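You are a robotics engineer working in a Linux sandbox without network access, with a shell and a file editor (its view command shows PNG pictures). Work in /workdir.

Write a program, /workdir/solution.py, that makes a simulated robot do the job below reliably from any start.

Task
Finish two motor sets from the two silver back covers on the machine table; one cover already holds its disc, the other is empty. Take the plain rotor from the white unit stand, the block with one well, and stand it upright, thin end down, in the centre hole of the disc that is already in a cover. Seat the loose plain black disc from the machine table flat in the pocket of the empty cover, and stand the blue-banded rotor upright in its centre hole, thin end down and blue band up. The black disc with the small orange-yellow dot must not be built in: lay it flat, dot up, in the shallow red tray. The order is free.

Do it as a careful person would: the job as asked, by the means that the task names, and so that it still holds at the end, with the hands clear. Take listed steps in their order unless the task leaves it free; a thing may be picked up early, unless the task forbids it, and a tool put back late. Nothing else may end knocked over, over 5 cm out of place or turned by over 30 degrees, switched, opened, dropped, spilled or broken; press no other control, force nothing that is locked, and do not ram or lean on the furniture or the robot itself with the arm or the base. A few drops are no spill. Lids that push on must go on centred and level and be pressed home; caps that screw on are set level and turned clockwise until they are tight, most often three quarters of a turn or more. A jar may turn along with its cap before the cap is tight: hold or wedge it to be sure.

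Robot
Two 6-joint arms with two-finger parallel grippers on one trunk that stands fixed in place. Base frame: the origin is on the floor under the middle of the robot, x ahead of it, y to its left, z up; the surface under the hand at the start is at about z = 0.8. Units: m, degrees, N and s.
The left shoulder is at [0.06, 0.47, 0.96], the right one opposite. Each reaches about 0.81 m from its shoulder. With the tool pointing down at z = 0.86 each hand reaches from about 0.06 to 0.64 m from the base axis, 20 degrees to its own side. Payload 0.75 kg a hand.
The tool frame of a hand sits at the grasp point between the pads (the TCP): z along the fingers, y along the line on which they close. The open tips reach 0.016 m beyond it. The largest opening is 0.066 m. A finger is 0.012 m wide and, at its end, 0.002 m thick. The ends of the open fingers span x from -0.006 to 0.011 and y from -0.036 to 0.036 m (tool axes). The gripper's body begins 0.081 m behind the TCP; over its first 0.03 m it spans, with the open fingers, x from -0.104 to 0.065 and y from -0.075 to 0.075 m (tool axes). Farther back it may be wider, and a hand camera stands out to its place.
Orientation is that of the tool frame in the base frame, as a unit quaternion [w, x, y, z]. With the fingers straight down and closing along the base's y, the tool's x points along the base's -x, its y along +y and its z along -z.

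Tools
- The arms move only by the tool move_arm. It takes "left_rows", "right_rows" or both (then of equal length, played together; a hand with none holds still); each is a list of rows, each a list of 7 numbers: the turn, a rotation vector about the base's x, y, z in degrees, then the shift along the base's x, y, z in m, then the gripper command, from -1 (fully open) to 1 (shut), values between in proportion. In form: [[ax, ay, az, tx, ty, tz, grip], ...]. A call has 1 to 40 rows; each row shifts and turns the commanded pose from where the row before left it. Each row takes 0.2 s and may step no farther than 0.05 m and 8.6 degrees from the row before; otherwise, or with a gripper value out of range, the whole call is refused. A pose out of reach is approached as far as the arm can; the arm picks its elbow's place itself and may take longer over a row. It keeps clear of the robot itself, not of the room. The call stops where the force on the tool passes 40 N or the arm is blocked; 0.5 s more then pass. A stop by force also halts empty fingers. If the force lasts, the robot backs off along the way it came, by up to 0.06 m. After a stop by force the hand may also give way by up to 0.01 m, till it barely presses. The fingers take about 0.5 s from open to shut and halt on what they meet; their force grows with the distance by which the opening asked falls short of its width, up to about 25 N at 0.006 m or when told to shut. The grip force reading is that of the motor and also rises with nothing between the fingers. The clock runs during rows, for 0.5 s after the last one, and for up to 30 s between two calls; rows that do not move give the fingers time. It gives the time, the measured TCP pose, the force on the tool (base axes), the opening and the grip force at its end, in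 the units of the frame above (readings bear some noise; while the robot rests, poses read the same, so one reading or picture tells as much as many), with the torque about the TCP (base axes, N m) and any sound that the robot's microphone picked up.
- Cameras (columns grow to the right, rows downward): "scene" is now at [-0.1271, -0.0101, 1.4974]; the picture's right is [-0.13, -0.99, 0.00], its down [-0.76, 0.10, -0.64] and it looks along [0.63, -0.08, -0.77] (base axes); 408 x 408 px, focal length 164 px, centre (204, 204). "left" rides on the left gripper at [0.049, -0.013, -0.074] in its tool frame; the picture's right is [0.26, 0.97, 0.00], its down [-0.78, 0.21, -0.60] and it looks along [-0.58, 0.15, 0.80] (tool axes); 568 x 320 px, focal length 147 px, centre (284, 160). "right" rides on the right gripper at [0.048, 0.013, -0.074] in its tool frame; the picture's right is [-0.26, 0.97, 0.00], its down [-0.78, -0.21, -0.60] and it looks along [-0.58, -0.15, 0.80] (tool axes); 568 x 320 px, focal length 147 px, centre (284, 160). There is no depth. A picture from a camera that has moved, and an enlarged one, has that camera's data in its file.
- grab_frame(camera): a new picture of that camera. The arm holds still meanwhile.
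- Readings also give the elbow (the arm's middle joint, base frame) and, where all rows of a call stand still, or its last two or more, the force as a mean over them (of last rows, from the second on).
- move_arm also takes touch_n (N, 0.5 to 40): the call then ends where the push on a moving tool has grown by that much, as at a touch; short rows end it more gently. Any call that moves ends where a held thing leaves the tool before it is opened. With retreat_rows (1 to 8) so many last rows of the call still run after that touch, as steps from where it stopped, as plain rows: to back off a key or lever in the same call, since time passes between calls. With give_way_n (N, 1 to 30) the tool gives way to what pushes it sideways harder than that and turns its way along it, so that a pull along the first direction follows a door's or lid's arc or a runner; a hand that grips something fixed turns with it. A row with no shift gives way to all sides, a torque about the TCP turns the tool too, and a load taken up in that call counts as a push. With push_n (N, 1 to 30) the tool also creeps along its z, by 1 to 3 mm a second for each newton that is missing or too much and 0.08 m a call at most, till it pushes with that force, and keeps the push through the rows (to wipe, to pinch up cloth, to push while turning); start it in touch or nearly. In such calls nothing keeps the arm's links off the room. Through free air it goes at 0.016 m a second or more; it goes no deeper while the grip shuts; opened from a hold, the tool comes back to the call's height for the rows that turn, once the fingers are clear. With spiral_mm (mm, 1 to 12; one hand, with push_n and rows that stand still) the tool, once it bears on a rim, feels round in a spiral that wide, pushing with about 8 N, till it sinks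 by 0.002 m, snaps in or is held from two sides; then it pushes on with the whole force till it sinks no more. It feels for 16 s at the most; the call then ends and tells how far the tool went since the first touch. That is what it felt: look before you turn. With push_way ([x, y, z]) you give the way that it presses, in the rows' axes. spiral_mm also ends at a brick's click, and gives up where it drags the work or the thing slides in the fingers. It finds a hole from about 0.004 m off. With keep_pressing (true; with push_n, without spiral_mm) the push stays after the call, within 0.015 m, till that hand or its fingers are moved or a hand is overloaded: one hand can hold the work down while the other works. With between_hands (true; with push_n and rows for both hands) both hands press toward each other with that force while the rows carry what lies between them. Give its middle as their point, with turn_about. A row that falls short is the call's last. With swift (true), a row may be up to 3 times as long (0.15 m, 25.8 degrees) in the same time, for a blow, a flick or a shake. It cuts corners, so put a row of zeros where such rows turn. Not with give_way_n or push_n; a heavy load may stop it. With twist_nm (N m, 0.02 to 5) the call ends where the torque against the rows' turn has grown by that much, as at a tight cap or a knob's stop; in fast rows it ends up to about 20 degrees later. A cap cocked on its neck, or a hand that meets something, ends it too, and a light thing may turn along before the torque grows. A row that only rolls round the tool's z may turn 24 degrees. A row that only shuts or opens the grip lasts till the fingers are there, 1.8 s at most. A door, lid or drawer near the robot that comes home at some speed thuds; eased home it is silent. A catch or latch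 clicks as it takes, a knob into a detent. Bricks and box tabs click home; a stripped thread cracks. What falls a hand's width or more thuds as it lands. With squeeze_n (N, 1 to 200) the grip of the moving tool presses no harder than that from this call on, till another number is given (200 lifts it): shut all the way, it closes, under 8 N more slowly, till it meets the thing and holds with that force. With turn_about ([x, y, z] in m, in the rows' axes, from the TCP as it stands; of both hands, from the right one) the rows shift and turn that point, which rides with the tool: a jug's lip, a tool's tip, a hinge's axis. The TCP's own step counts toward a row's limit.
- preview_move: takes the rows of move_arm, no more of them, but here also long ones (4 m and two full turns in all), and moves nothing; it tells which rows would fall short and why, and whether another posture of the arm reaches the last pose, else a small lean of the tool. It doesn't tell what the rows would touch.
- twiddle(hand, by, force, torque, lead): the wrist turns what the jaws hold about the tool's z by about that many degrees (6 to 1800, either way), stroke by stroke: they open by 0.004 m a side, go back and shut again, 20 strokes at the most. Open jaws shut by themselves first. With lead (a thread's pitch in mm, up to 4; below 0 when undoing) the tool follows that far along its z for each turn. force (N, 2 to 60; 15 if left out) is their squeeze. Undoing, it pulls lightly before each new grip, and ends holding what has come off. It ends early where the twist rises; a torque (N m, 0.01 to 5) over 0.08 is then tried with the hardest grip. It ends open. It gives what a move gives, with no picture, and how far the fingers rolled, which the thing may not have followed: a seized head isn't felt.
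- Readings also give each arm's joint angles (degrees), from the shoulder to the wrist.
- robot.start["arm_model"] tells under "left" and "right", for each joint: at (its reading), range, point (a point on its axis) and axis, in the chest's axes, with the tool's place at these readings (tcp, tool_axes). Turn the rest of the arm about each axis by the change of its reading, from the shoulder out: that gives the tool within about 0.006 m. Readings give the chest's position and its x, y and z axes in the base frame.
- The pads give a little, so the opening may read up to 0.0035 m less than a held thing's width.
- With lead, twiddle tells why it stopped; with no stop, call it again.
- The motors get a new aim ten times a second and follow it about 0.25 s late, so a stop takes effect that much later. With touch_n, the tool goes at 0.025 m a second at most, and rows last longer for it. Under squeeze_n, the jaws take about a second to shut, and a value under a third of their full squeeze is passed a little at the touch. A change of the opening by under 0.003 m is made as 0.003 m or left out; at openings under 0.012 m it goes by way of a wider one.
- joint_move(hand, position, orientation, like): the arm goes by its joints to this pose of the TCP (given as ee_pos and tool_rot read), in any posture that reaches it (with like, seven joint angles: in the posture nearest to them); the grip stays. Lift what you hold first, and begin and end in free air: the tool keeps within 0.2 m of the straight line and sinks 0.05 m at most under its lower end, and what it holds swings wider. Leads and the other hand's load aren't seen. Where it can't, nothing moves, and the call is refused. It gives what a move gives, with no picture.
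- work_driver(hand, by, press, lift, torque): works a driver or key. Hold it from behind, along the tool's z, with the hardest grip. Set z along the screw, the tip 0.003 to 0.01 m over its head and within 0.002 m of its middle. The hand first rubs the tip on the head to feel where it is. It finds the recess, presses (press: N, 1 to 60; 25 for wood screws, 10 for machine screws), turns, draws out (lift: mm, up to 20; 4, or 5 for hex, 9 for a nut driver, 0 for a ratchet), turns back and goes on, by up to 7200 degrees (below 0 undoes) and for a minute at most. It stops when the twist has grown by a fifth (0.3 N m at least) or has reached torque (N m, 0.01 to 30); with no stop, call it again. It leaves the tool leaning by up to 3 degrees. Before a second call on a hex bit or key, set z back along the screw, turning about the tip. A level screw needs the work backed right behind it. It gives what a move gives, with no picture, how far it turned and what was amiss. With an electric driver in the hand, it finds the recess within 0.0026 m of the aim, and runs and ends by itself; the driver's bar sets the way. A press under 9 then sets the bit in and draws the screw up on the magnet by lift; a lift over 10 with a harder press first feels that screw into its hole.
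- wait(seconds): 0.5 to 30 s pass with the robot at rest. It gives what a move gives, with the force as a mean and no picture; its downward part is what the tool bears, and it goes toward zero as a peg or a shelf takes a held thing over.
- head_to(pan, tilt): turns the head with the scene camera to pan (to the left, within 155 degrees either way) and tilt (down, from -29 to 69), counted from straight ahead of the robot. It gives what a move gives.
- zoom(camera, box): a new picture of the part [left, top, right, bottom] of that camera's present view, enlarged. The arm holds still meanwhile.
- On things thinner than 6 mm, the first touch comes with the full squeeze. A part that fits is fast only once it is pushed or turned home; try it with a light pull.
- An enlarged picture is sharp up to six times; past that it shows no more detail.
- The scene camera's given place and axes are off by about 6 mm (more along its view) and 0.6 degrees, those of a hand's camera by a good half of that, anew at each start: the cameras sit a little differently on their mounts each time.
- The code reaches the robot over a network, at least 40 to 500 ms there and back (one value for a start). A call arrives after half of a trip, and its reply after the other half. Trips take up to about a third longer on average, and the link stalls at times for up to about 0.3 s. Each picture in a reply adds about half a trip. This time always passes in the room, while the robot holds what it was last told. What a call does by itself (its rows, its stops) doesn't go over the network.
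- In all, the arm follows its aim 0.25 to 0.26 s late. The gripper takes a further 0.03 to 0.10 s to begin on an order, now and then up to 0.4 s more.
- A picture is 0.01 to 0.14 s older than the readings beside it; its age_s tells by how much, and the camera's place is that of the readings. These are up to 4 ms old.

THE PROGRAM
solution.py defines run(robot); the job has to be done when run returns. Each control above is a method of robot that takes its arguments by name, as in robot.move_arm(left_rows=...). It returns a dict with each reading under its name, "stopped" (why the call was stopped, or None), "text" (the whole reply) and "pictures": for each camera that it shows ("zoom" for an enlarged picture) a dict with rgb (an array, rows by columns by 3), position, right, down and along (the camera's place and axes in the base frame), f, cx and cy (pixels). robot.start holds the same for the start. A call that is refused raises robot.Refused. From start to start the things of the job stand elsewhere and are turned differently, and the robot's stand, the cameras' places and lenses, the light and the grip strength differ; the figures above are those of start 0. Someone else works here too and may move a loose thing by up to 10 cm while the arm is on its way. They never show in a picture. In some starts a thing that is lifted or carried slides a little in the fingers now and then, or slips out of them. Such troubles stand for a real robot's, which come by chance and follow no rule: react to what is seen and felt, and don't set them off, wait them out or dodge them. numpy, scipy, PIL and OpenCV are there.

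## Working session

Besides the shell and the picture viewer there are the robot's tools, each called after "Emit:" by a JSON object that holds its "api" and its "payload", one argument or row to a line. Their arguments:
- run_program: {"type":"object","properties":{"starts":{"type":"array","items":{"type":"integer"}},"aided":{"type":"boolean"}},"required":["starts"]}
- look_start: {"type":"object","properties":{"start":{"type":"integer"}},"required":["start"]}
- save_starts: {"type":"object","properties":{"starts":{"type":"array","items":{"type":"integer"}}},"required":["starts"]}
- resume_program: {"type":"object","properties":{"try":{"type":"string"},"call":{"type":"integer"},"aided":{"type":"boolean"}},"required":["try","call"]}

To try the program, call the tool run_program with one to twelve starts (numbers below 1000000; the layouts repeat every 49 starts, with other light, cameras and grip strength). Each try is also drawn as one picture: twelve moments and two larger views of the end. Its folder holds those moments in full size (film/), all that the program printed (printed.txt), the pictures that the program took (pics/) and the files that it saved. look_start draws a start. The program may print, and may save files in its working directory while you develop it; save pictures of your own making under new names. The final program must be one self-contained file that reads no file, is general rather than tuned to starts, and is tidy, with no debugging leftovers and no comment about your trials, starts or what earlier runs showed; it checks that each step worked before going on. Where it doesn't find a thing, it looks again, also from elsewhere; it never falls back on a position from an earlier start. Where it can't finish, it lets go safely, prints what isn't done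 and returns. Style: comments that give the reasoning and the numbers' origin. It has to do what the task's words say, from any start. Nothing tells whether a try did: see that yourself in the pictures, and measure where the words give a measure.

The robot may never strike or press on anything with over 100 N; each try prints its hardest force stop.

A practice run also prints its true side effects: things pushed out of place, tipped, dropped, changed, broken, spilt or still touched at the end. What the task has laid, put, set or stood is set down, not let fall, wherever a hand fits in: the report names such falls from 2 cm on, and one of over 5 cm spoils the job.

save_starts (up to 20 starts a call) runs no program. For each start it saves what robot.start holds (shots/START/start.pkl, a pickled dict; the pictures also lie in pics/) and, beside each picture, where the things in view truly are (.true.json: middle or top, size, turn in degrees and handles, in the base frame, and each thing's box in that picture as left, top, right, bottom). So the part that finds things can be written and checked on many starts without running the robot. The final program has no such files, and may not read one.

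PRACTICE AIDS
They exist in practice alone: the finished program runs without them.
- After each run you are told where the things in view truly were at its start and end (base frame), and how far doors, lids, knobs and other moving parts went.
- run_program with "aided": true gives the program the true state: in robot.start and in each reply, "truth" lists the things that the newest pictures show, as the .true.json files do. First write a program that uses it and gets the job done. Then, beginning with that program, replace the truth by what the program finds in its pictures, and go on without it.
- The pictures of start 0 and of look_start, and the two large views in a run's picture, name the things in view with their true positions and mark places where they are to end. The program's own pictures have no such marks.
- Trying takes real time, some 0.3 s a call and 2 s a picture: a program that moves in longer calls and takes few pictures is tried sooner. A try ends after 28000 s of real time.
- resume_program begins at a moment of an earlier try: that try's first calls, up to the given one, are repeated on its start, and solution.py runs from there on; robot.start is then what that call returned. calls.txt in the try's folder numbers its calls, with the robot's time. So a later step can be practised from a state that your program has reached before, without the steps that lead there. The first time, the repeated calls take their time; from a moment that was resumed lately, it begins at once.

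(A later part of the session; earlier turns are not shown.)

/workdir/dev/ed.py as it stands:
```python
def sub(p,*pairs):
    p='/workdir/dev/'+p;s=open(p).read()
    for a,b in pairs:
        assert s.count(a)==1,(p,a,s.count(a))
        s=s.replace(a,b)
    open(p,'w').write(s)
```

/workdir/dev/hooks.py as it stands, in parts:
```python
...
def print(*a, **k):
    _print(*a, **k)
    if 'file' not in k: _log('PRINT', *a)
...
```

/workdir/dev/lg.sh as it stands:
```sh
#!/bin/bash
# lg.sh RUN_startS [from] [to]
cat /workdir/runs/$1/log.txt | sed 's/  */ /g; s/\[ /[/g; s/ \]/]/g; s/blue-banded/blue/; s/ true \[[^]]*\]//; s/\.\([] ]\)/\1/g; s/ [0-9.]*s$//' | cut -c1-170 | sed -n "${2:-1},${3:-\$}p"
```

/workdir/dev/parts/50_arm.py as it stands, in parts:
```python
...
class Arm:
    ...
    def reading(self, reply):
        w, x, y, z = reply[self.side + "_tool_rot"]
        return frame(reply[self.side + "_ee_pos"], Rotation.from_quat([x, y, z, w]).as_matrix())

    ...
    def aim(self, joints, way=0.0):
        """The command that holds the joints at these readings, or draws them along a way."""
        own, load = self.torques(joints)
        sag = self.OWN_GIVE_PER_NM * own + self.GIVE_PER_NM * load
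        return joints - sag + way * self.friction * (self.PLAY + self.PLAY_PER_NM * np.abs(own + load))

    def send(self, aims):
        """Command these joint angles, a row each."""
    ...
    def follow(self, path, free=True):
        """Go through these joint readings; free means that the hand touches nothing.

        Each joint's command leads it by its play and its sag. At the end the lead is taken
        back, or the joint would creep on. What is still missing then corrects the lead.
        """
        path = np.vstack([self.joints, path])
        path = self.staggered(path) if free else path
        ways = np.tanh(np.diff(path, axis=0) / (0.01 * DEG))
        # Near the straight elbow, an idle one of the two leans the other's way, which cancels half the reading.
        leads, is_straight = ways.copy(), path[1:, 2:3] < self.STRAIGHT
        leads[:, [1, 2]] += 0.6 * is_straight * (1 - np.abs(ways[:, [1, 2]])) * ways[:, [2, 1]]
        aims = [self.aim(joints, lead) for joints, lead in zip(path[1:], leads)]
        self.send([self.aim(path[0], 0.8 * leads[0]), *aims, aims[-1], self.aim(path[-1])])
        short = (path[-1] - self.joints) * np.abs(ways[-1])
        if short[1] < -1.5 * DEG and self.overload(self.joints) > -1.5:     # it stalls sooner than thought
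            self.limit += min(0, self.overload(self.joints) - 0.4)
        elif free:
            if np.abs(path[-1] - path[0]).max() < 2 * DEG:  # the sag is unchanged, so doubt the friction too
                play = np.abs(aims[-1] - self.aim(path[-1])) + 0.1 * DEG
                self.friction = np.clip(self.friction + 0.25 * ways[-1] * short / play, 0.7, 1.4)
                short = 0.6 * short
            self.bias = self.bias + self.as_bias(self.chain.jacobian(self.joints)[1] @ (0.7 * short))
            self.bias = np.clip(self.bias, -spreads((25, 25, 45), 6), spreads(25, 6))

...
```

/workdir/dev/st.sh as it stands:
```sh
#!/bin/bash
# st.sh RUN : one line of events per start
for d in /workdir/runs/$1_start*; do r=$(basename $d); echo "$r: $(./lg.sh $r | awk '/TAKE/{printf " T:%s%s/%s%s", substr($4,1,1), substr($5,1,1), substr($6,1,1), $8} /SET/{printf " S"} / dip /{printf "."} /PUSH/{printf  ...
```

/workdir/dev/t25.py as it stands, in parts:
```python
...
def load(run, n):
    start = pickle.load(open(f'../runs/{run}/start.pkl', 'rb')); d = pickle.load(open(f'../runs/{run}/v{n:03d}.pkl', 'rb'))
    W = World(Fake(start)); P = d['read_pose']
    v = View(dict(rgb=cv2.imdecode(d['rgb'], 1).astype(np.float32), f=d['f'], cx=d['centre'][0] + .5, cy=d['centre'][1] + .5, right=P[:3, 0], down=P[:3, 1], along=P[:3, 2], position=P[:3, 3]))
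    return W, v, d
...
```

Emit:
{"api": "run_program", "payload": {
  "starts": [36,50,56,65],
  "aided": true
}}

```text
start 36: the program ran to its end; ended at 357 s after 227 calls; force stops 0; side effects: none; picture: runs/040_start36/film.png
truly, at the start (base frame, m): rotor middle [0.477, 0.015, 0.912], turned -90.0 degrees; inertia disc bore top [0.415, 0.18, 0.798], turned -102.0 degrees; inertia disc middle [0.303, -0.297, 0.804], turned -127.0 degrees; back cover pocket top [0.431, -0.178, 0.813], turned 138.0 degrees; blue banded rotor middle [0.455, -0.302, 0.82], turned -90.0 degrees; inertia disc bore top [0.303, -0.297, 0.785], turned 56.0 degrees; test disc middle [0.297, 0.025, 0.806], turned 21.0 degrees; red reject tray top [0.69, -0.286, 0.803], turned 29.0 degrees; bench scale middle [0.41, -0.5, 0.809], turned -90.0 degrees; back cover middle [0.431, -0.178, 0.812], turned 140.0 degrees; bench scale tare button middle [0.324, -0.555, 0.819], slid to -0.0 (shut 0.0, open 0.002); arbor press ram middle [0.66, -0.5, 1.123], slid to 0.0 (shut 0.0, open 0.039); top drawer middle [0.436, 0.576, 0.637], slid to 0.0 (shut 0.0, open 0.34); arbor press lever middle [0.666, -0.545, 1.228], turned to -0.0 degrees (shut 0.0, open 90.0); red reject tray middle [0.69, -0.286, 0.815], turned 29.0 degrees; white unit stand middle [0.477, 0.015, 0.834], turned -90.0 degrees
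truly, at the end (base frame, m): rotor middle [0.416, 0.179, 0.88], turned -169.0 degrees; inertia disc bore top [0.415, 0.179, 0.798], turned -102.0 degrees; inertia disc middle [0.431, -0.178, 0.817], turned -115.0 degrees; back cover pocket top [0.431, -0.178, 0.813], turned 138.0 degrees; blue banded rotor middle [0.432, -0.178, 0.88], turned 82.0 degrees; inertia disc bore top [0.431, -0.178, 0.798], turned 68.0 degrees; test disc middle [0.669, -0.297, 0.81], turned -1.0 degrees; red reject tray top [0.69, -0.286, 0.803], turned 29.0 degrees; bench scale tare button middle [0.324, -0.555, 0.819], slid to -0.0 (shut 0.0, open 0.002); bench scale middle [0.41, -0.5, 0.809], turned -90.0 degrees; gauge measure button middle [0.345, -0.718, 0.842], slid to -0.0 (shut 0.0, open 0.004); arbor press ram middle [0.66, -0.5, 1.123], slid to 0.0 (shut 0.0, open 0.039); inertia disc middle [0.415, 0.179, 0.817], turned -90.0 degrees; back cover middle [0.415, 0.179, 0.812], turned -90.0 degrees; back cover middle [0.431, -0.178, 0.812], turned 140.0 degrees; gauge probe middle [0.4, -0.794, 0.955], slid to -0.0 (shut 0.0, open 0.06)
truly, parts that move: bench scale tare button slides from 0 (shut) to 2 (open) mm: -0 at the start, -0 to -0 on the way, -0 at the end; arbor press ram slides from 0 (shut) to 39 (open) mm: 0 at the start, 0 to 0 on the way, 0 at the end; top drawer slides from 0 (shut) to 340 (open) mm: 0 at the start, 0 to 0 on the way, 0 at the end; arbor press lever turns from 0 (shut) to 90 (open) degrees: -0 at the start, -0 to -0 on the way, -0 at the end; gauge measure button slides from 0 (shut) to 4 (open) mm: -0 at the start, -0 to -0 on the way, -0 at the end; gauge probe slides from 0 (shut) to 60 (open) mm: -0 at the start, -0 to -0 on the way, -0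 at the end; index button slides from 0 (shut) to 4 (open) mm: -0 at the start, -0 to -0 on the way, -0 at the end; back button slides from 0 (shut) to 4 (open) mm: -0 at the start, -0 to -0 on the way, -0 at the end

start 50: the program ran to its end; ended at 376 s after 213 calls; force stops 0; side effects: none; picture: runs/040_start50/film.png
truly, at the start (base frame, m): rotor middle [0.477, 0.015, 0.912], turned -90.0 degrees; inertia disc bore top [0.415, 0.18, 0.798], turned -102.0 degrees; inertia disc middle [0.308, -0.147, 0.804], turned 114.0 degrees; back cover pocket top [0.461, -0.1, 0.813], turned 173.0 degrees; blue banded rotor middle [0.455, -0.302, 0.82], turned -90.0 degrees; inertia disc bore top [0.308, -0.147, 0.785], turned -63.0 degrees; test disc middle [0.323, 0.053, 0.806], turned 171.0 degrees; red reject tray top [0.742, -0.263, 0.803], turned 2.0 degrees; arbor press ram middle [0.66, -0.5, 1.123], slid to 0.0 (shut 0.0, open 0.039); bench scale middle [0.41, -0.5, 0.809], turned -90.0 degrees; bench scale tare button middle [0.324, -0.555, 0.819], slid to -0.0 (shut 0.0, open 0.002); arbor press lever middle [0.666, -0.545, 1.228], turned to -0.0 degrees (shut 0.0, open 90.0); top drawer middle [0.436, 0.576, 0.637], slid to 0.0 (shut 0.0, open 0.34); back cover middle [0.461, -0.1, 0.812], turned 175.0 degrees; white unit stand middle [0.477, 0.015, 0.834], turned -90.0 degrees
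truly, at the end (base frame, m): rotor middle [0.415, 0.179, 0.88], turned -171.0 degrees; inertia disc bore top [0.415, 0.18, 0.798], turned -102.0 degrees; inertia disc middle [0.461, -0.1, 0.817], turned 123.0 degrees; back cover pocket top [0.461, -0.1, 0.813], turned 173.0 degrees; blue banded rotor middle [0.462, -0.101, 0.88], turned 70.0 degrees; inertia disc bore top [0.461, -0.1, 0.798], turned -54.0 degrees; test disc middle [0.715, -0.261, 0.81], turned 147.0 degrees; red reject tray top [0.742, -0.263, 0.803], turned 2.0 degrees; bench scale middle [0.41, -0.5, 0.809], turned -90.0 degrees; bench scale tare button middle [0.324, -0.555, 0.819], slid to -0.0 (shut 0.0, open 0.002); gauge measure button middle [0.345, -0.718, 0.842], slid to -0.0 (shut 0.0, open 0.004); arbor press ram middle [0.66, -0.5, 1.123], slid to 0.0 (shut 0.0, open 0.039); inertia disc middle [0.415, 0.18, 0.817], turned -90.0 degrees; back cover middle [0.415, 0.18, 0.812], turned -90.0 degrees; gauge probe middle [0.4, -0.794, 0.955], slid to -0.0 (shut 0.0, open 0.06); arbor press lever middle [0.666, -0.545, 1.228], turned to -0.0 degrees (shut 0.0, open 90.0)
truly, parts that move: arbor press ram slides from 0 (shut) to 39 (open) mm: 0 at the start, 0 to 0 on the way, 0 at the end; bench scale tare button slides from 0 (shut) to 2 (open) mm: -0 at the start, -0 to -0 on the way, -0 at the end; arbor press lever turns from 0 (shut) to 90 (open) degrees: -0 at the start, -0 to -0 on the way, -0 at the end; top drawer slides from 0 (shut) to 340 (open) mm: 0 at the start, 0 to 0 on the way, 0 at the end; gauge measure button slides from 0 (shut) to 4 (open) mm: -0 at the start, -0 to -0 on the way, -0 at the end; gauge probe slides from 0 (shut) to 60 (open) mm: -0 at the start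, -0 to -0 on the way, -0 at the end; press power switch turns from 0 (shut) to 90 (open) degrees: 90 at the start, 90 to 90 on the way, 90 at the end; index button slides from 0 (shut) to 4 (open) mm: -0 at the start, -0 to -0 on the way, -0 at the end

start 56: the program ran to its end; ended at 334 s after 222 calls; force stops 0; side effects: none; picture: runs/040_start56/film.png
truly, at the start (base frame, m): rotor middle [0.527, 0.065, 0.912], turned -90.0 degrees; inertia disc bore top [0.465, 0.23, 0.798], turned -102.0 degrees; inertia disc middle [0.364, -0.126, 0.804], turned -146.0 degrees; back cover pocket top [0.519, -0.06, 0.813], turned -172.0 degrees; blue banded rotor middle [0.505, -0.252, 0.82], turned -90.0 degrees; inertia disc bore top [0.364, -0.126, 0.785], turned 37.0 degrees; test disc middle [0.395, 0.14, 0.806], turned 78.0 degrees; red reject tray top [0.713, -0.247, 0.803], turned 118.0 degrees; inertia disc middle [0.465, 0.23, 0.817], turned -90.0 degrees; back cover middle [0.465, 0.23, 0.812], turned -90.0 degrees; white unit stand middle [0.527, 0.065, 0.834], turned -90.0 degrees; back cover middle [0.519, -0.06, 0.812], turned -170.0 degrees; press power switch middle [0.626, 0.25, 0.844], turned to 90.0 degrees (shut 0.0, open 90.0); red emergency stop middle [0.665, 0.195, 0.858], slid to 0.0 (shut 0.0, open 0.008); counter reset button middle [0.622, 0.3, 0.839], slid to -0.0 (shut 0.0, open 0.004); green rack middle [0.645, 0.01, 0.811], turned -90.0 degrees
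truly, at the end (base frame, m): rotor middle [0.465, 0.229, 0.88], turned -102.0 degrees; inertia disc bore top [0.464, 0.229, 0.798], turned -101.0 degrees; inertia disc middle [0.518, -0.062, 0.817], turned -130.0 degrees; back cover pocket top [0.518, -0.061, 0.813], turned -172.0 degrees; blue banded rotor middle [0.519, -0.061, 0.88], turned 70.0 degrees; inertia disc bore top [0.518, -0.062, 0.798], turned 53.0 degrees; test disc middle [0.711, -0.249, 0.81], turned 49.0 degrees; red reject tray top [0.713, -0.247, 0.803], turned 118.0 degrees; bench scale tare button middle [0.374, -0.505, 0.819], slid to -0.0 (shut 0.0, open 0.002); bench scale middle [0.46, -0.45, 0.809], turned -90.0 degrees; gauge measure button middle [0.395, -0.668, 0.842], slid to -0.0 (shut 0.0, open 0.004); inertia disc middle [0.464, 0.229, 0.817], turned -89.0 degrees; back cover middle [0.464, 0.23, 0.812], turned -90.0 degrees; counter reset button middle [0.622, 0.3, 0.839], slid to -0.0 (shut 0.0, open 0.004); arbor press ram middle [0.71, -0.45, 1.123], slid to 0.0 (shut 0.0, open 0.039); press power switch middle [0.626, 0.25, 0.844], turned to 90.0 degrees (shut 0.0, open 90.0)
truly, parts that move: press power switch turns from 0 (shut) to 90 (open) degrees: 90 at the start, 90 to 90 on the way, 90 at the end; red emergency stop slides from 0 (shut) to 8 (open) mm: 0 at the start, 0 to 0 on the way, 0 at the end; counter reset button slides from 0 (shut) to 4 (open) mm: -0 at the start, -0 to -0 on the way, -0 at the end; bench scale tare button slides from 0 (shut) to 2 (open) mm: -0 at the start, -0 to -0 on the way, -0 at the end; gauge measure button slides from 0 (shut) to 4 (open) mm: -0 at the start, -0 to -0 on the way, -0 at the end; gauge probe slides from 0 (shut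) to 60 (open) mm: -0 at the start, -0 to -0 on the way, -0 at the end; arbor press ram slides from 0 (shut) to 39 (open) mm: 0 at the start, 0 to 0 on the way, 0 at the end; index button slides from 0 (shut) to 4 (open) mm: -0 at the start, -0 to -0 on the way, -0 at the end

start 65: the program ran to its end; ended at 411 s after 222 calls; force stops 3, the hardest at 40 N; side effects: none; picture: runs/040_start65/film.png
truly, at the start (base frame, m): rotor middle [0.477, 0.115, 0.912], turned -90.0 degrees; inertia disc bore top [0.415, 0.28, 0.798], turned -102.0 degrees; inertia disc middle [0.304, -0.148, 0.804], turned -123.0 degrees; back cover pocket top [0.435, -0.078, 0.813], turned 8.0 degrees; blue banded rotor middle [0.455, -0.202, 0.82], turned -90.0 degrees; inertia disc bore top [0.304, -0.148, 0.785], turned 60.0 degrees; test disc middle [0.32, 0.173, 0.806], turned -69.0 degrees; red reject tray top [0.712, -0.182, 0.803], turned 92.0 degrees; back cover middle [0.435, -0.078, 0.812], turned 10.0 degrees; top drawer middle [0.436, 0.676, 0.637], slid to 0.0 (shut 0.0, open 0.34); bench scale middle [0.41, -0.4, 0.809], turned -90.0 degrees; back button middle [0.572, 0.45, 0.839], slid to -0.0 (shut 0.0, open 0.004); white unit stand middle [0.477, 0.115, 0.834], turned -90.0 degrees; bench scale tare button middle [0.324, -0.455, 0.819], slid to -0.0 (shut 0.0, open 0.002); arbor press ram middle [0.66, -0.4, 1.123], slid to 0.0 (shut 0.0, open 0.039); green rack middle [0.595, 0.06, 0.811], turned -90.0 degrees
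truly, at the end (base frame, m): rotor middle [0.416, 0.28, 0.88], turned -111.0 degrees; inertia disc bore top [0.417, 0.28, 0.798], turned -102.0 degrees; inertia disc middle [0.435, -0.078, 0.817], turned -138.0 degrees; back cover pocket top [0.435, -0.078, 0.813], turned 8.0 degrees; blue banded rotor middle [0.435, -0.077, 0.88], turned 85.0 degrees; inertia disc bore top [0.435, -0.078, 0.798], turned 45.0 degrees; test disc middle [0.688, -0.206, 0.81], turned -97.0 degrees; red reject tray top [0.712, -0.182, 0.803], turned 92.0 degrees; bench scale tare button middle [0.324, -0.455, 0.819], slid to -0.0 (shut 0.0, open 0.002); bench scale middle [0.41, -0.4, 0.809], turned -90.0 degrees; gauge measure button middle [0.345, -0.618, 0.842], slid to -0.0 (shut 0.0, open 0.004); gauge probe middle [0.4, -0.694, 0.955], slid to -0.0 (shut 0.0, open 0.06); inertia disc middle [0.417, 0.28, 0.817], turned -90.0 degrees; back cover middle [0.415, 0.28, 0.812], turned -90.0 degrees; counter reset button middle [0.572, 0.35, 0.839], slid to -0.0 (shut 0.0, open 0.004); arbor press ram middle [0.66, -0.4, 1.123], slid to 0.0 (shut 0.0, open 0.039)
truly, parts that move: top drawer slides from 0 (shut) to 340 (open) mm: 0 at the start, 0 to 0 on the way, 0 at the end; back button slides from 0 (shut) to 4 (open) mm: -0 at the start, -0 to -0 on the way, -0 at the end; bench scale tare button slides from 0 (shut) to 2 (open) mm: -0 at the start, -0 to -0 on the way, -0 at the end; arbor press ram slides from 0 (shut) to 39 (open) mm: 0 at the start, 0 to 0 on the way, 0 at the end; gauge measure button slides from 0 (shut) to 4 (open) mm: -0 at the start, -0 to -0 on the way, -0 at the end; gauge probe slides from 0 (shut) to 60 (open) mm: -0 at the start, -0 to -0 on the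 way, -0 at the end; arbor press lever turns from 0 (shut) to 90 (open) degrees: -0 at the start, -0 to -0 on the way, -0 at the end; counter reset button slides from 0 (shut) to 4 (open) mm: -0 at the start, -0 to -0 on the way, -0 at the end
```

```bash
cd /workdir/dev; ./st.sh 040; ./lg.sh 040_start65 | grep -B5 -A3 "force on the tool" | cut -c1-170;  python3 - <<'E'
import pickle, numpy as np
np.set_printoptions(suppress=True, linewidth=200, precision=1)
for r,a,b in (('040_start65',110,150),):
    M=pickle.load(open(f'/workdir/runs/{r}/moves.pkl','rb'))
    for m in M:
        if a<=m['call']<=b: print(m['call'],m['side'],len(m['path']),np.degrees(m['path'][0]),'->',np.degrees(m['path'][-1]),np.degrees(m['after']),m['F'])
E
grep "force on" ../runs/040_start65/printed.txt ../runs/040_start65/log.txt | cut -c1-500
```

```text
040_start36:  | T:pr/l50 S.. F:pr ! | T:pd/r5 b:br S b:br b:dd b:fc... F:pd ! | T:dd/r25 b:fc S. F:pd ! | T:br/r60 b:br b:br ! | T:br/r65 S b:ec b:ec ! miss:empty S... |
040_start50:  | T:pr/l45 b:pr b:pr INHAND ! S b:fc b:fc ! miss:filled S.. | T:pd/r5 S... F:ec ! | T:dd/r35 S b:dd b:dd ! S. | T:br/r55 Sd.. b:br ! |
040_start56:  | T:pr/l50 b:pr b:pr ! | T:pr/l45 S b:pr b:pr INHAND ! S b:s... | T:pd/r15 S b:s. T:dd/r35 b:dd b:dd ! | T:dd/r35 S. F:bd ! | T:br/r60 Sd.. |
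040_start65:  | T:pr/l45 S.. T:pd/r5 b:ec S b:ec. F:ec ! | PUSH T:dd/r35 b:dd b:dd ! | T:dd/r35 S ! S ! S ! S. | T:br/r55 Sd.. F:ec ! |
 285.9 c150 taken; grip error [-0.3 0.2 0.5 -0.6 -0.6 0]
 285.9 c150 SET dotted disc
 290.4 c151 line miss [0.3 -0 -1.4 0.2 0.1] F [-3 -7 -5] over -0.2
 290.4 c152 v081 right dotted disc HELD ok f564 sup 0.88 n 82 sur 0.2 err [0.5 2.7 -0.7] tilt 0.3/0
 290.4 c152 relieved q [71.1 59.8 37.8 -17.5 55.1 37.1] over -0.2 limit 10.7
 295.8 c153 PRINT the right arm stopped: stopped in row 18 (right hand): the force on the tool passed its limit at 40 N (the readings are from after the stop); the comman
 295.8 c153 SET dotted disc
 295.8 c154 v082 right dotted disc HELD ok f565 sup 0.84 n 78 sur 0.0 err [-1 2.8 0.1] tilt 7.8/8
 295.8 c154 relieved q [71.1 52.7 36.2 -17.1 56.2 36.9] over -0.4 limit 10.7
 299.5 c155 PRINT the right arm stopped: stopped in row 11 (right hand): the force on the tool passed its limit at 40 N (the readings are from after the stop); the comman
 299.5 c155 SET dotted disc
 299.5 c156 v083 right dotted disc HELD ok f564 sup 0.83 n 77 sur 0.5 err [-1.4 2 0.1] tilt 8.2/9
 299.5 c156 relieved q [71.1 52.5 35.6 -16.8 56.3 36.8] over -0.4 limit 10.7
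 302.8 c157 PRINT the right arm stopped: stopped in row 9 (right hand): the force on the tool passed its limit at 40 N (the readings are from after the stop); the command
 302.8 c157 SET dotted disc
 302.8 c158 v084 right dotted disc HELD ok f565 sup 0.77 n 72 sur 0.3 err [-0.8 2.8 -0] tilt 9.3/9
 302.8 c158 relieved q [71.1 51.8 35.5 -17 56.2 37] over -0.4 limit 10.7
111 right 5 [43.8 38.6 70.   3.3 53.3  1. ] -> [43.8 40.9 71.8  3.4 49.9  1. ] [43.8 40.8 72.   3.6 50.1  0.7] [-4.5, -4.1, -1.4]
112 right 8 [43.8 40.8 72.   3.6 50.1  0.7] -> [44.  38.3 76.7  3.5 47.6  0.8] [43.9 38.6 76.5  3.5 47.4  0.7] [1.5, 1.3, -2.2]
113 right 7 [43.9 38.6 76.5  3.5 47.4  0.7] -> [44.4 29.2 83.1  3.4 50.2  0.9] [44.4 29.6 83.2  3.1 49.8  1.2] [7.7, 6.3, -1.6]
119 right 25 [44.4 29.5 83.3  3.1 49.7  1.2] -> [ 62.   58.   35.6  20.3  57.3 -30.4] [ 61.8  58.1  35.3  20.5  57.4 -30.5] [12.3, 22.5, 3.4]
123 right 7 [ 61.8  58.1  35.3  20.5  57.4 -30.5] -> [ 61.9  60.4  40.8  22.9  50.6 -34.7] [ 61.8  60.7  39.9  23.1  51.3 -34.9] [-2.5, -3.2, -1.4]
125 right 5 [ 61.8  60.7  39.9  23.1  51.3 -34.9] -> [ 61.8  61.6  40.9  23.5  49.5 -35.9] [ 61.8  61.5  41.1  23.7  49.2 -36.1] [11.7, 20.4, -1.3]
126 right 12 [ 61.8  61.5  41.1  23.7  49.2 -36.1] -> [ 60.1  50.6  54.2  26.6  48.4 -41.6] [ 60.1  50.5  54.6  26.9  48.  -41.8] [9.0, 17.0, -0.2]
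127 right 35 [ 60.1  50.5  54.6  26.9  48.  -41.8] -> [  4.5 -16.4 111.2   3.5  87.5   6.3] [  4.5 -16.  110.7   3.5  87.6   6.4] [7.7, -0.1, 3.4]
139 right 39 [  4.6 -16.1 110.8   3.5  87.7   6.4] -> [ 70.8  59.   33.9 -15.   59.   33.6] [ 70.9  59.2  33.3 -15.   59.5  33.7] [8.2, 24.5, 2.4]
143 right 6 [ 70.9  59.3  33.4 -15.   59.5  33.7] -> [ 70.9  62.2  36.9 -16.6  54.2  37.3] [ 70.8  62.   37.2 -16.7  53.9  37.2] [0.3, 1.8, -0.9]
145 right 5 [ 70.8  62.   37.2 -16.7  53.9  37.2] -> [ 70.8  62.9  38.3 -17.2  52.3  38.3] [ 70.8  62.8  38.  -17.3  52.6  38.2] [-7.8, -24.9, -1.5]
147 right 2 [ 70.8  62.7  38.  -17.3  52.6  38.2] -> [ 70.8  62.7  39.  -17.3  51.6  38.2] [ 70.9  62.8  39.2 -17.3  51.4  38.1] [-2.2, -8.1, -1.7]
148 right 2 [ 70.9  62.8  39.2 -17.3  51.4  38.1] -> [ 71.1  62.8  39.2 -18.7  51.4  39.3] [ 71.2  62.8  39.1 -19.   51.4  39.5] [-3.3, -7.7, -2.0]
../runs/040_start65/log.txt: 295.8 c153 PRINT the right arm stopped: stopped in row 18 (right hand): the force on the tool passed its limit at 40 N (the readings are from after the stop); the commanded pose is now the measured one
../runs/040_start65/log.txt: 299.5 c155 PRINT the right arm stopped: stopped in row 11 (right hand): the force on the tool passed its limit at 40 N (the readings are from after the stop); the commanded pose is now the measured one
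../runs/040_start65/log.txt: 302.8 c157 PRINT the right arm stopped: stopped in row 9 (right hand): the force on the tool passed its limit at 40 N (the readings are from after the stop); the commanded pose is now the measured one
```

```bash
cd /workdir/dev; python3 - <<'E'
from ed import sub
sub('parts/50_arm.py', ('''        # Near the straight elbow, an idle one of the two leans the other's way, which cancels half the reading.
        leads, is_straight = ways.copy(), path[1:, 2:3] < self.STRAIGHT
        leads[:, [1, 2]] += 0.6 * is_straight * (1 - np.abs(ways[:, [1, 2]])) * ways[:, [2, 1]]
        aims = [self.aim(joints, lead) for joints, lead in zip(path[1:], leads)]
        self.send([self.aim(path[0], 0.8 * leads[0]), *aims, aims[-1], self.aim(path[-1])])
''','''        aims, last = [], None
        for before, joints, lead in zip(path, path[1:], ways.copy()):
            is_straight = min(before[2], joints[2]) < self.STRAIGHT
            if is_straight:     # an idle shoulder or elbow that leans the other's way halves the force reading
                lead[1:3] += 0.6 * (1 - np.abs(lead[1:3])) * lead[2:0:-1]
            if last is None or is_straight and np.abs(lead - last)[1:3].max() > 1:      # take up the play first
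                aims.append(self.aim(before, 0.8 * lead))
            aims.append(self.aim(joints, lead))
            last = lead
        self.send([*aims, aims[-1], self.aim(path[-1])])
'''))
E
./build.sh
```

```text
(no output)
```

Emit:
{"api": "run_program", "payload": {
  "starts": [65,114,99,85],
  "aided": true
}}

```text
start 65: the program ran to its end; ended at 305 s after 173 calls; force stops 2, the hardest at 40 N; side effects: none; picture: runs/041_start65/film.png
truly, at the start (base frame, m): rotor middle [0.477, 0.115, 0.912], turned -90.0 degrees; inertia disc bore top [0.415, 0.28, 0.798], turned -102.0 degrees; inertia disc middle [0.304, -0.148, 0.804], turned -123.0 degrees; back cover pocket top [0.435, -0.078, 0.813], turned 8.0 degrees; blue banded rotor middle [0.455, -0.202, 0.82], turned -90.0 degrees; inertia disc bore top [0.304, -0.148, 0.785], turned 60.0 degrees; test disc middle [0.32, 0.173, 0.806], turned -69.0 degrees; red reject tray top [0.712, -0.182, 0.803], turned 92.0 degrees; back cover middle [0.435, -0.078, 0.812], turned 10.0 degrees; top drawer middle [0.436, 0.676, 0.637], slid to 0.0 (shut 0.0, open 0.34); bench scale middle [0.41, -0.4, 0.809], turned -90.0 degrees; back button middle [0.572, 0.45, 0.839], slid to -0.0 (shut 0.0, open 0.004); white unit stand middle [0.477, 0.115, 0.834], turned -90.0 degrees; bench scale tare button middle [0.324, -0.455, 0.819], slid to -0.0 (shut 0.0, open 0.002); arbor press ram middle [0.66, -0.4, 1.123], slid to 0.0 (shut 0.0, open 0.039); green rack middle [0.595, 0.06, 0.811], turned -90.0 degrees
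truly, at the end (base frame, m): rotor middle [0.416, 0.28, 0.88], turned -110.0 degrees; inertia disc bore top [0.415, 0.28, 0.798], turned -103.0 degrees; inertia disc middle [0.434, -0.077, 0.817], turned -139.0 degrees; back cover pocket top [0.434, -0.077, 0.813], turned 8.0 degrees; blue banded rotor middle [0.435, -0.077, 0.88], turned 83.0 degrees; inertia disc bore top [0.434, -0.077, 0.798], turned 44.0 degrees; test disc middle [0.691, -0.204, 0.81], turned -143.0 degrees; red reject tray top [0.712, -0.182, 0.803], turned 92.0 degrees; bench scale tare button middle [0.324, -0.455, 0.819], slid to -0.0 (shut 0.0, open 0.002); bench scale middle [0.41, -0.4, 0.809], turned -90.0 degrees; gauge measure button middle [0.345, -0.618, 0.842], slid to -0.0 (shut 0.0, open 0.004); gauge probe middle [0.4, -0.694, 0.955], slid to -0.0 (shut 0.0, open 0.06); inertia disc middle [0.415, 0.28, 0.817], turned -91.0 degrees; back cover middle [0.415, 0.28, 0.812], turned -90.0 degrees; counter reset button middle [0.572, 0.35, 0.839], slid to -0.0 (shut 0.0, open 0.004); arbor press ram middle [0.66, -0.4, 1.123], slid to 0.0 (shut 0.0, open 0.039)
truly, parts that move: top drawer slides from 0 (shut) to 340 (open) mm: 0 at the start, 0 to 0 on the way, 0 at the end; back button slides from 0 (shut) to 4 (open) mm: -0 at the start, -0 to -0 on the way, -0 at the end; bench scale tare button slides from 0 (shut) to 2 (open) mm: -0 at the start, -0 to -0 on the way, -0 at the end; arbor press ram slides from 0 (shut) to 39 (open) mm: 0 at the start, 0 to 0 on the way, 0 at the end; gauge measure button slides from 0 (shut) to 4 (open) mm: -0 at the start, -0 to -0 on the way, -0 at the end; gauge probe slides from 0 (shut) to 60 (open) mm: -0 at the start, -0 to -0 on the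 way, -0 at the end; arbor press lever turns from 0 (shut) to 90 (open) degrees: -0 at the start, -0 to -0 on the way, -0 at the end; counter reset button slides from 0 (shut) to 4 (open) mm: -0 at the start, -0 to -0 on the way, -0 at the end
the right arm stopped: stopped in row 4 (right hand): the force on the tool passed its limit at 40 N (the readings are from after the stop); the commanded pose is now the measured one
the right arm stopped: stopped in row 5 (right hand): the force on the tool passed its limit at 40 N (the readings are from after the stop); the commanded pose is now the measured one

start 114: the program ran to its end; ended at 282 s after 176 calls; force stops 4, the hardest at 40 N; side effects: none; picture: runs/041_start114/film.png
truly, at the start (base frame, m): rotor middle [0.477, 0.115, 0.912], turned -90.0 degrees; inertia disc bore top [0.415, 0.28, 0.798], turned -102.0 degrees; inertia disc middle [0.304, -0.148, 0.804], turned -123.0 degrees; back cover pocket top [0.435, -0.078, 0.813], turned 8.0 degrees; blue banded rotor middle [0.455, -0.203, 0.82], turned -90.0 degrees; inertia disc bore top [0.304, -0.148, 0.785], turned 60.0 degrees; test disc middle [0.32, 0.173, 0.806], turned -69.0 degrees; red reject tray top [0.712, -0.182, 0.803], turned 92.0 degrees; back cover middle [0.435, -0.078, 0.812], turned 10.0 degrees; top drawer middle [0.436, 0.676, 0.637], slid to 0.0 (shut 0.0, open 0.34); bench scale middle [0.41, -0.4, 0.809], turned -90.0 degrees; bench scale tare button middle [0.324, -0.455, 0.819], slid to -0.0 (shut 0.0, open 0.002); arbor press ram middle [0.66, -0.4, 1.123], slid to 0.0 (shut 0.0, open 0.039); white unit stand middle [0.477, 0.115, 0.834], turned -90.0 degrees
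truly, at the end (base frame, m): rotor middle [0.417, 0.28, 0.88], turned -177.0 degrees; inertia disc bore top [0.417, 0.28, 0.798], turned -102.0 degrees; inertia disc middle [0.435, -0.078, 0.817], turned -125.0 degrees; back cover pocket top [0.435, -0.078, 0.813], turned 8.0 degrees; blue banded rotor middle [0.436, -0.078, 0.88], turned 9.0 degrees; inertia disc bore top [0.435, -0.078, 0.798], turned 58.0 degrees; test disc middle [0.688, -0.207, 0.81], turned -99.0 degrees; red reject tray top [0.712, -0.183, 0.803], turned 92.0 degrees; bench scale tare button middle [0.324, -0.455, 0.819], slid to -0.0 (shut 0.0, open 0.002); bench scale middle [0.41, -0.4, 0.809], turned -90.0 degrees; gauge measure button middle [0.345, -0.618, 0.842], slid to -0.0 (shut 0.0, open 0.004); gauge probe middle [0.4, -0.694, 0.955], slid to -0.0 (shut 0.0, open 0.06); inertia disc middle [0.417, 0.28, 0.817], turned -90.0 degrees; back cover middle [0.416, 0.28, 0.812], turned -90.0 degrees; counter reset button middle [0.572, 0.35, 0.839], slid to -0.0 (shut 0.0, open 0.004); arbor press ram middle [0.66, -0.4, 1.123], slid to 0.0 (shut 0.0, open 0.039)
truly, parts that move: top drawer slides from 0 (shut) to 340 (open) mm: 0 at the start, 0 to 0 on the way, 0 at the end; bench scale tare button slides from 0 (shut) to 2 (open) mm: -0 at the start, -0 to -0 on the way, -0 at the end; arbor press ram slides from 0 (shut) to 39 (open) mm: 0 at the start, 0 to 0 on the way, 0 at the end; gauge measure button slides from 0 (shut) to 4 (open) mm: -0 at the start, -0 to -0 on the way, -0 at the end; gauge probe slides from 0 (shut) to 60 (open) mm: -0 at the start, -0 to -0 on the way, -0 at the end; arbor press lever turns from 0 (shut) to 90 (open) degrees: -0 at the start, -0 to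 -0 on the way, -0 at the end; gauge air valve turns from 0 (shut) to 90 (open) degrees: 0 at the start, 0 to 0 on the way, 0 at the end; counter reset button slides from 0 (shut) to 4 (open) mm: -0 at the start, -0 to -0 on the way, -0 at the end
the right arm stopped: stopped in row 3 (right hand): the force on the tool passed its limit at 40 N (the readings are from after the stop); the commanded pose is now the measured one
the right arm stopped: stopped in row 17 (right hand): the force on the tool passed its limit at 40 N (the readings are from after the stop); the commanded pose is now the measured one
the right arm stopped: stopped in row 10 (right hand): the force on the tool passed its limit at 40 N (the readings are from after the stop); the commanded pose is now the measured one
the right arm stopped: stopped in row 13 (right hand): the force on the tool passed its limit at 40 N (the readings are from after the stop); the commanded pose is now the measured one

start 99: the program ran to its end; ended at 288 s after 162 calls; force stops 0; side effects: none; picture: runs/041_start99/film.png
truly, at the start (base frame, m): rotor middle [0.477, 0.015, 0.912], turned -90.0 degrees; inertia disc bore top [0.415, 0.18, 0.798], turned -102.0 degrees; inertia disc middle [0.308, -0.147, 0.804], turned 114.0 degrees; back cover pocket top [0.461, -0.1, 0.813], turned 173.0 degrees; blue banded rotor middle [0.455, -0.302, 0.82], turned -90.0 degrees; inertia disc bore top [0.308, -0.147, 0.785], turned -63.0 degrees; test disc middle [0.323, 0.053, 0.806], turned 171.0 degrees; red reject tray top [0.742, -0.263, 0.803], turned 2.0 degrees; back cover middle [0.461, -0.1, 0.812], turned 175.0 degrees; white unit stand middle [0.477, 0.015, 0.834], turned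 -90.0 degrees; top drawer middle [0.436, 0.576, 0.637], slid to 0.0 (shut 0.0, open 0.34); green rack middle [0.595, -0.04, 0.811], turned -90.0 degrees; bench scale middle [0.41, -0.5, 0.809], turned -90.0 degrees
truly, at the end (base frame, m): rotor middle [0.415, 0.179, 0.88], turned -170.0 degrees; inertia disc bore top [0.414, 0.18, 0.798], turned -102.0 degrees; inertia disc middle [0.461, -0.1, 0.817], turned 128.0 degrees; back cover pocket top [0.461, -0.1, 0.813], turned 173.0 degrees; blue banded rotor middle [0.462, -0.1, 0.88], turned 71.0 degrees; inertia disc bore top [0.461, -0.1, 0.798], turned -49.0 degrees; test disc middle [0.718, -0.264, 0.81], turned 149.0 degrees; red reject tray top [0.742, -0.263, 0.803], turned 2.0 degrees; bench scale middle [0.41, -0.5, 0.809], turned -90.0 degrees; bench scale tare button middle [0.324, -0.555, 0.819], slid to -0.0 (shut 0.0, open 0.002); arbor press ram middle [0.66, -0.5, 1.123], slid to 0.0 (shut 0.0, open 0.039); gauge measure button middle [0.345, -0.718, 0.842], slid to -0.0 (shut 0.0, open 0.004); inertia disc middle [0.414, 0.18, 0.817], turned -90.0 degrees; back cover middle [0.415, 0.18, 0.812], turned -90.0 degrees; gauge probe middle [0.4, -0.794, 0.955], slid to -0.0 (shut 0.0, open 0.06); arbor press lever middle [0.666, -0.545, 1.228], turned to -0.0 degrees (shut 0.0, open 90.0)
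truly, parts that move: top drawer slides from 0 (shut) to 340 (open) mm: 0 at the start, 0 to 0 on the way, 0 at the end; bench scale tare button slides from 0 (shut) to 2 (open) mm: -0 at the start, -0 to -0 on the way, -0 at the end; gauge measure button slides from 0 (shut) to 4 (open) mm: -0 at the start, -0 to -0 on the way, -0 at the end; arbor press ram slides from 0 (shut) to 39 (open) mm: 0 at the start, 0 to 0 on the way, 0 at the end; gauge probe slides from 0 (shut) to 60 (open) mm: -0 at the start, -0 to -0 on the way, -0 at the end; arbor press lever turns from 0 (shut) to 90 (open) degrees: -0 at the start, -0 to -0 on the way, -0 at the end; press power switch turns from 0 (shut) to 90 (open) degrees: 90 at the start, 90 to 90 on the way, 90 at the end; index button slides from 0 (shut) to 4 (open) mm: -0 at the start, -0 to -0 on the way, -0 at the end

start 85: the program ran to its end; ended at 250 s after 161 calls; force stops 0; side effects: none; picture: runs/041_start85/film.png
truly, at the start (base frame, m): rotor middle [0.477, 0.015, 0.912], turned -90.0 degrees; inertia disc bore top [0.415, 0.18, 0.798], turned -102.0 degrees; inertia disc middle [0.303, -0.297, 0.804], turned -127.0 degrees; back cover pocket top [0.431, -0.178, 0.813], turned 138.0 degrees; blue banded rotor middle [0.455, -0.303, 0.82], turned -90.0 degrees; inertia disc bore top [0.303, -0.297, 0.785], turned 56.0 degrees; test disc middle [0.297, 0.025, 0.806], turned 21.0 degrees; red reject tray top [0.69, -0.286, 0.803], turned 29.0 degrees; back cover middle [0.431, -0.178, 0.812], turned 140.0 degrees; top drawer middle [0.436, 0.576, 0.637], slid to 0.0 (shut 0.0, open 0.34); bench scale middle [0.41, -0.5, 0.809], turned -90.0 degrees; bench scale tare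 button middle [0.324, -0.555, 0.819], slid to -0.0 (shut 0.0, open 0.002); arbor press ram middle [0.66, -0.5, 1.123], slid to 0.0 (shut 0.0, open 0.039); white unit stand middle [0.477, 0.015, 0.834], turned -90.0 degrees
truly, at the end (base frame, m): rotor middle [0.415, 0.179, 0.88], turned -170.0 degrees; inertia disc bore top [0.414, 0.18, 0.798], turned -103.0 degrees; inertia disc middle [0.432, -0.177, 0.817], turned -115.0 degrees; back cover pocket top [0.431, -0.178, 0.813], turned 138.0 degrees; blue banded rotor middle [0.432, -0.177, 0.88], turned 82.0 degrees; inertia disc bore top [0.432, -0.177, 0.798], turned 68.0 degrees; test disc middle [0.668, -0.297, 0.81], turned -3.0 degrees; red reject tray top [0.69, -0.286, 0.803], turned 29.0 degrees; bench scale tare button middle [0.324, -0.555, 0.819], slid to -0.0 (shut 0.0, open 0.002); bench scale middle [0.41, -0.5, 0.809], turned -90.0 degrees; gauge measure button middle [0.345, -0.718, 0.842], slid to -0.0 (shut 0.0, open 0.004); arbor press ram middle [0.66, -0.5, 1.123], slid to 0.0 (shut 0.0, open 0.039); inertia disc middle [0.414, 0.18, 0.817], turned -91.0 degrees; back cover middle [0.414, 0.18, 0.812], turned -90.0 degrees; back cover middle [0.431, -0.178, 0.812], turned 140.0 degrees; gauge probe middle [0.4, -0.794, 0.955], slid to -0.0 (shut 0.0, open 0.06)
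truly, parts that move: top drawer slides from 0 (shut) to 340 (open) mm: 0 at the start, 0 to 0 on the way, 0 at the end; bench scale tare button slides from 0 (shut) to 2 (open) mm: -0 at the start, -0 to -0 on the way, -0 at the end; arbor press ram slides from 0 (shut) to 39 (open) mm: 0 at the start, 0 to 0 on the way, 0 at the end; gauge measure button slides from 0 (shut) to 4 (open) mm: -0 at the start, -0 to -0 on the way, -0 at the end; gauge probe slides from 0 (shut) to 60 (open) mm: -0 at the start, -0 to -0 on the way, -0 at the end; arbor press lever turns from 0 (shut) to 90 (open) degrees: -0 at the start, -0 to -0 on the way, -0 at the end; index button slides from 0 (shut) to 4 (open) mm: -0 at the start, -0 to -0 on the way, -0 at the end; back button slides from 0 (shut) to 4 (open) mm: -0 at the start, -0 to -0 on the way, -0 at the end
```

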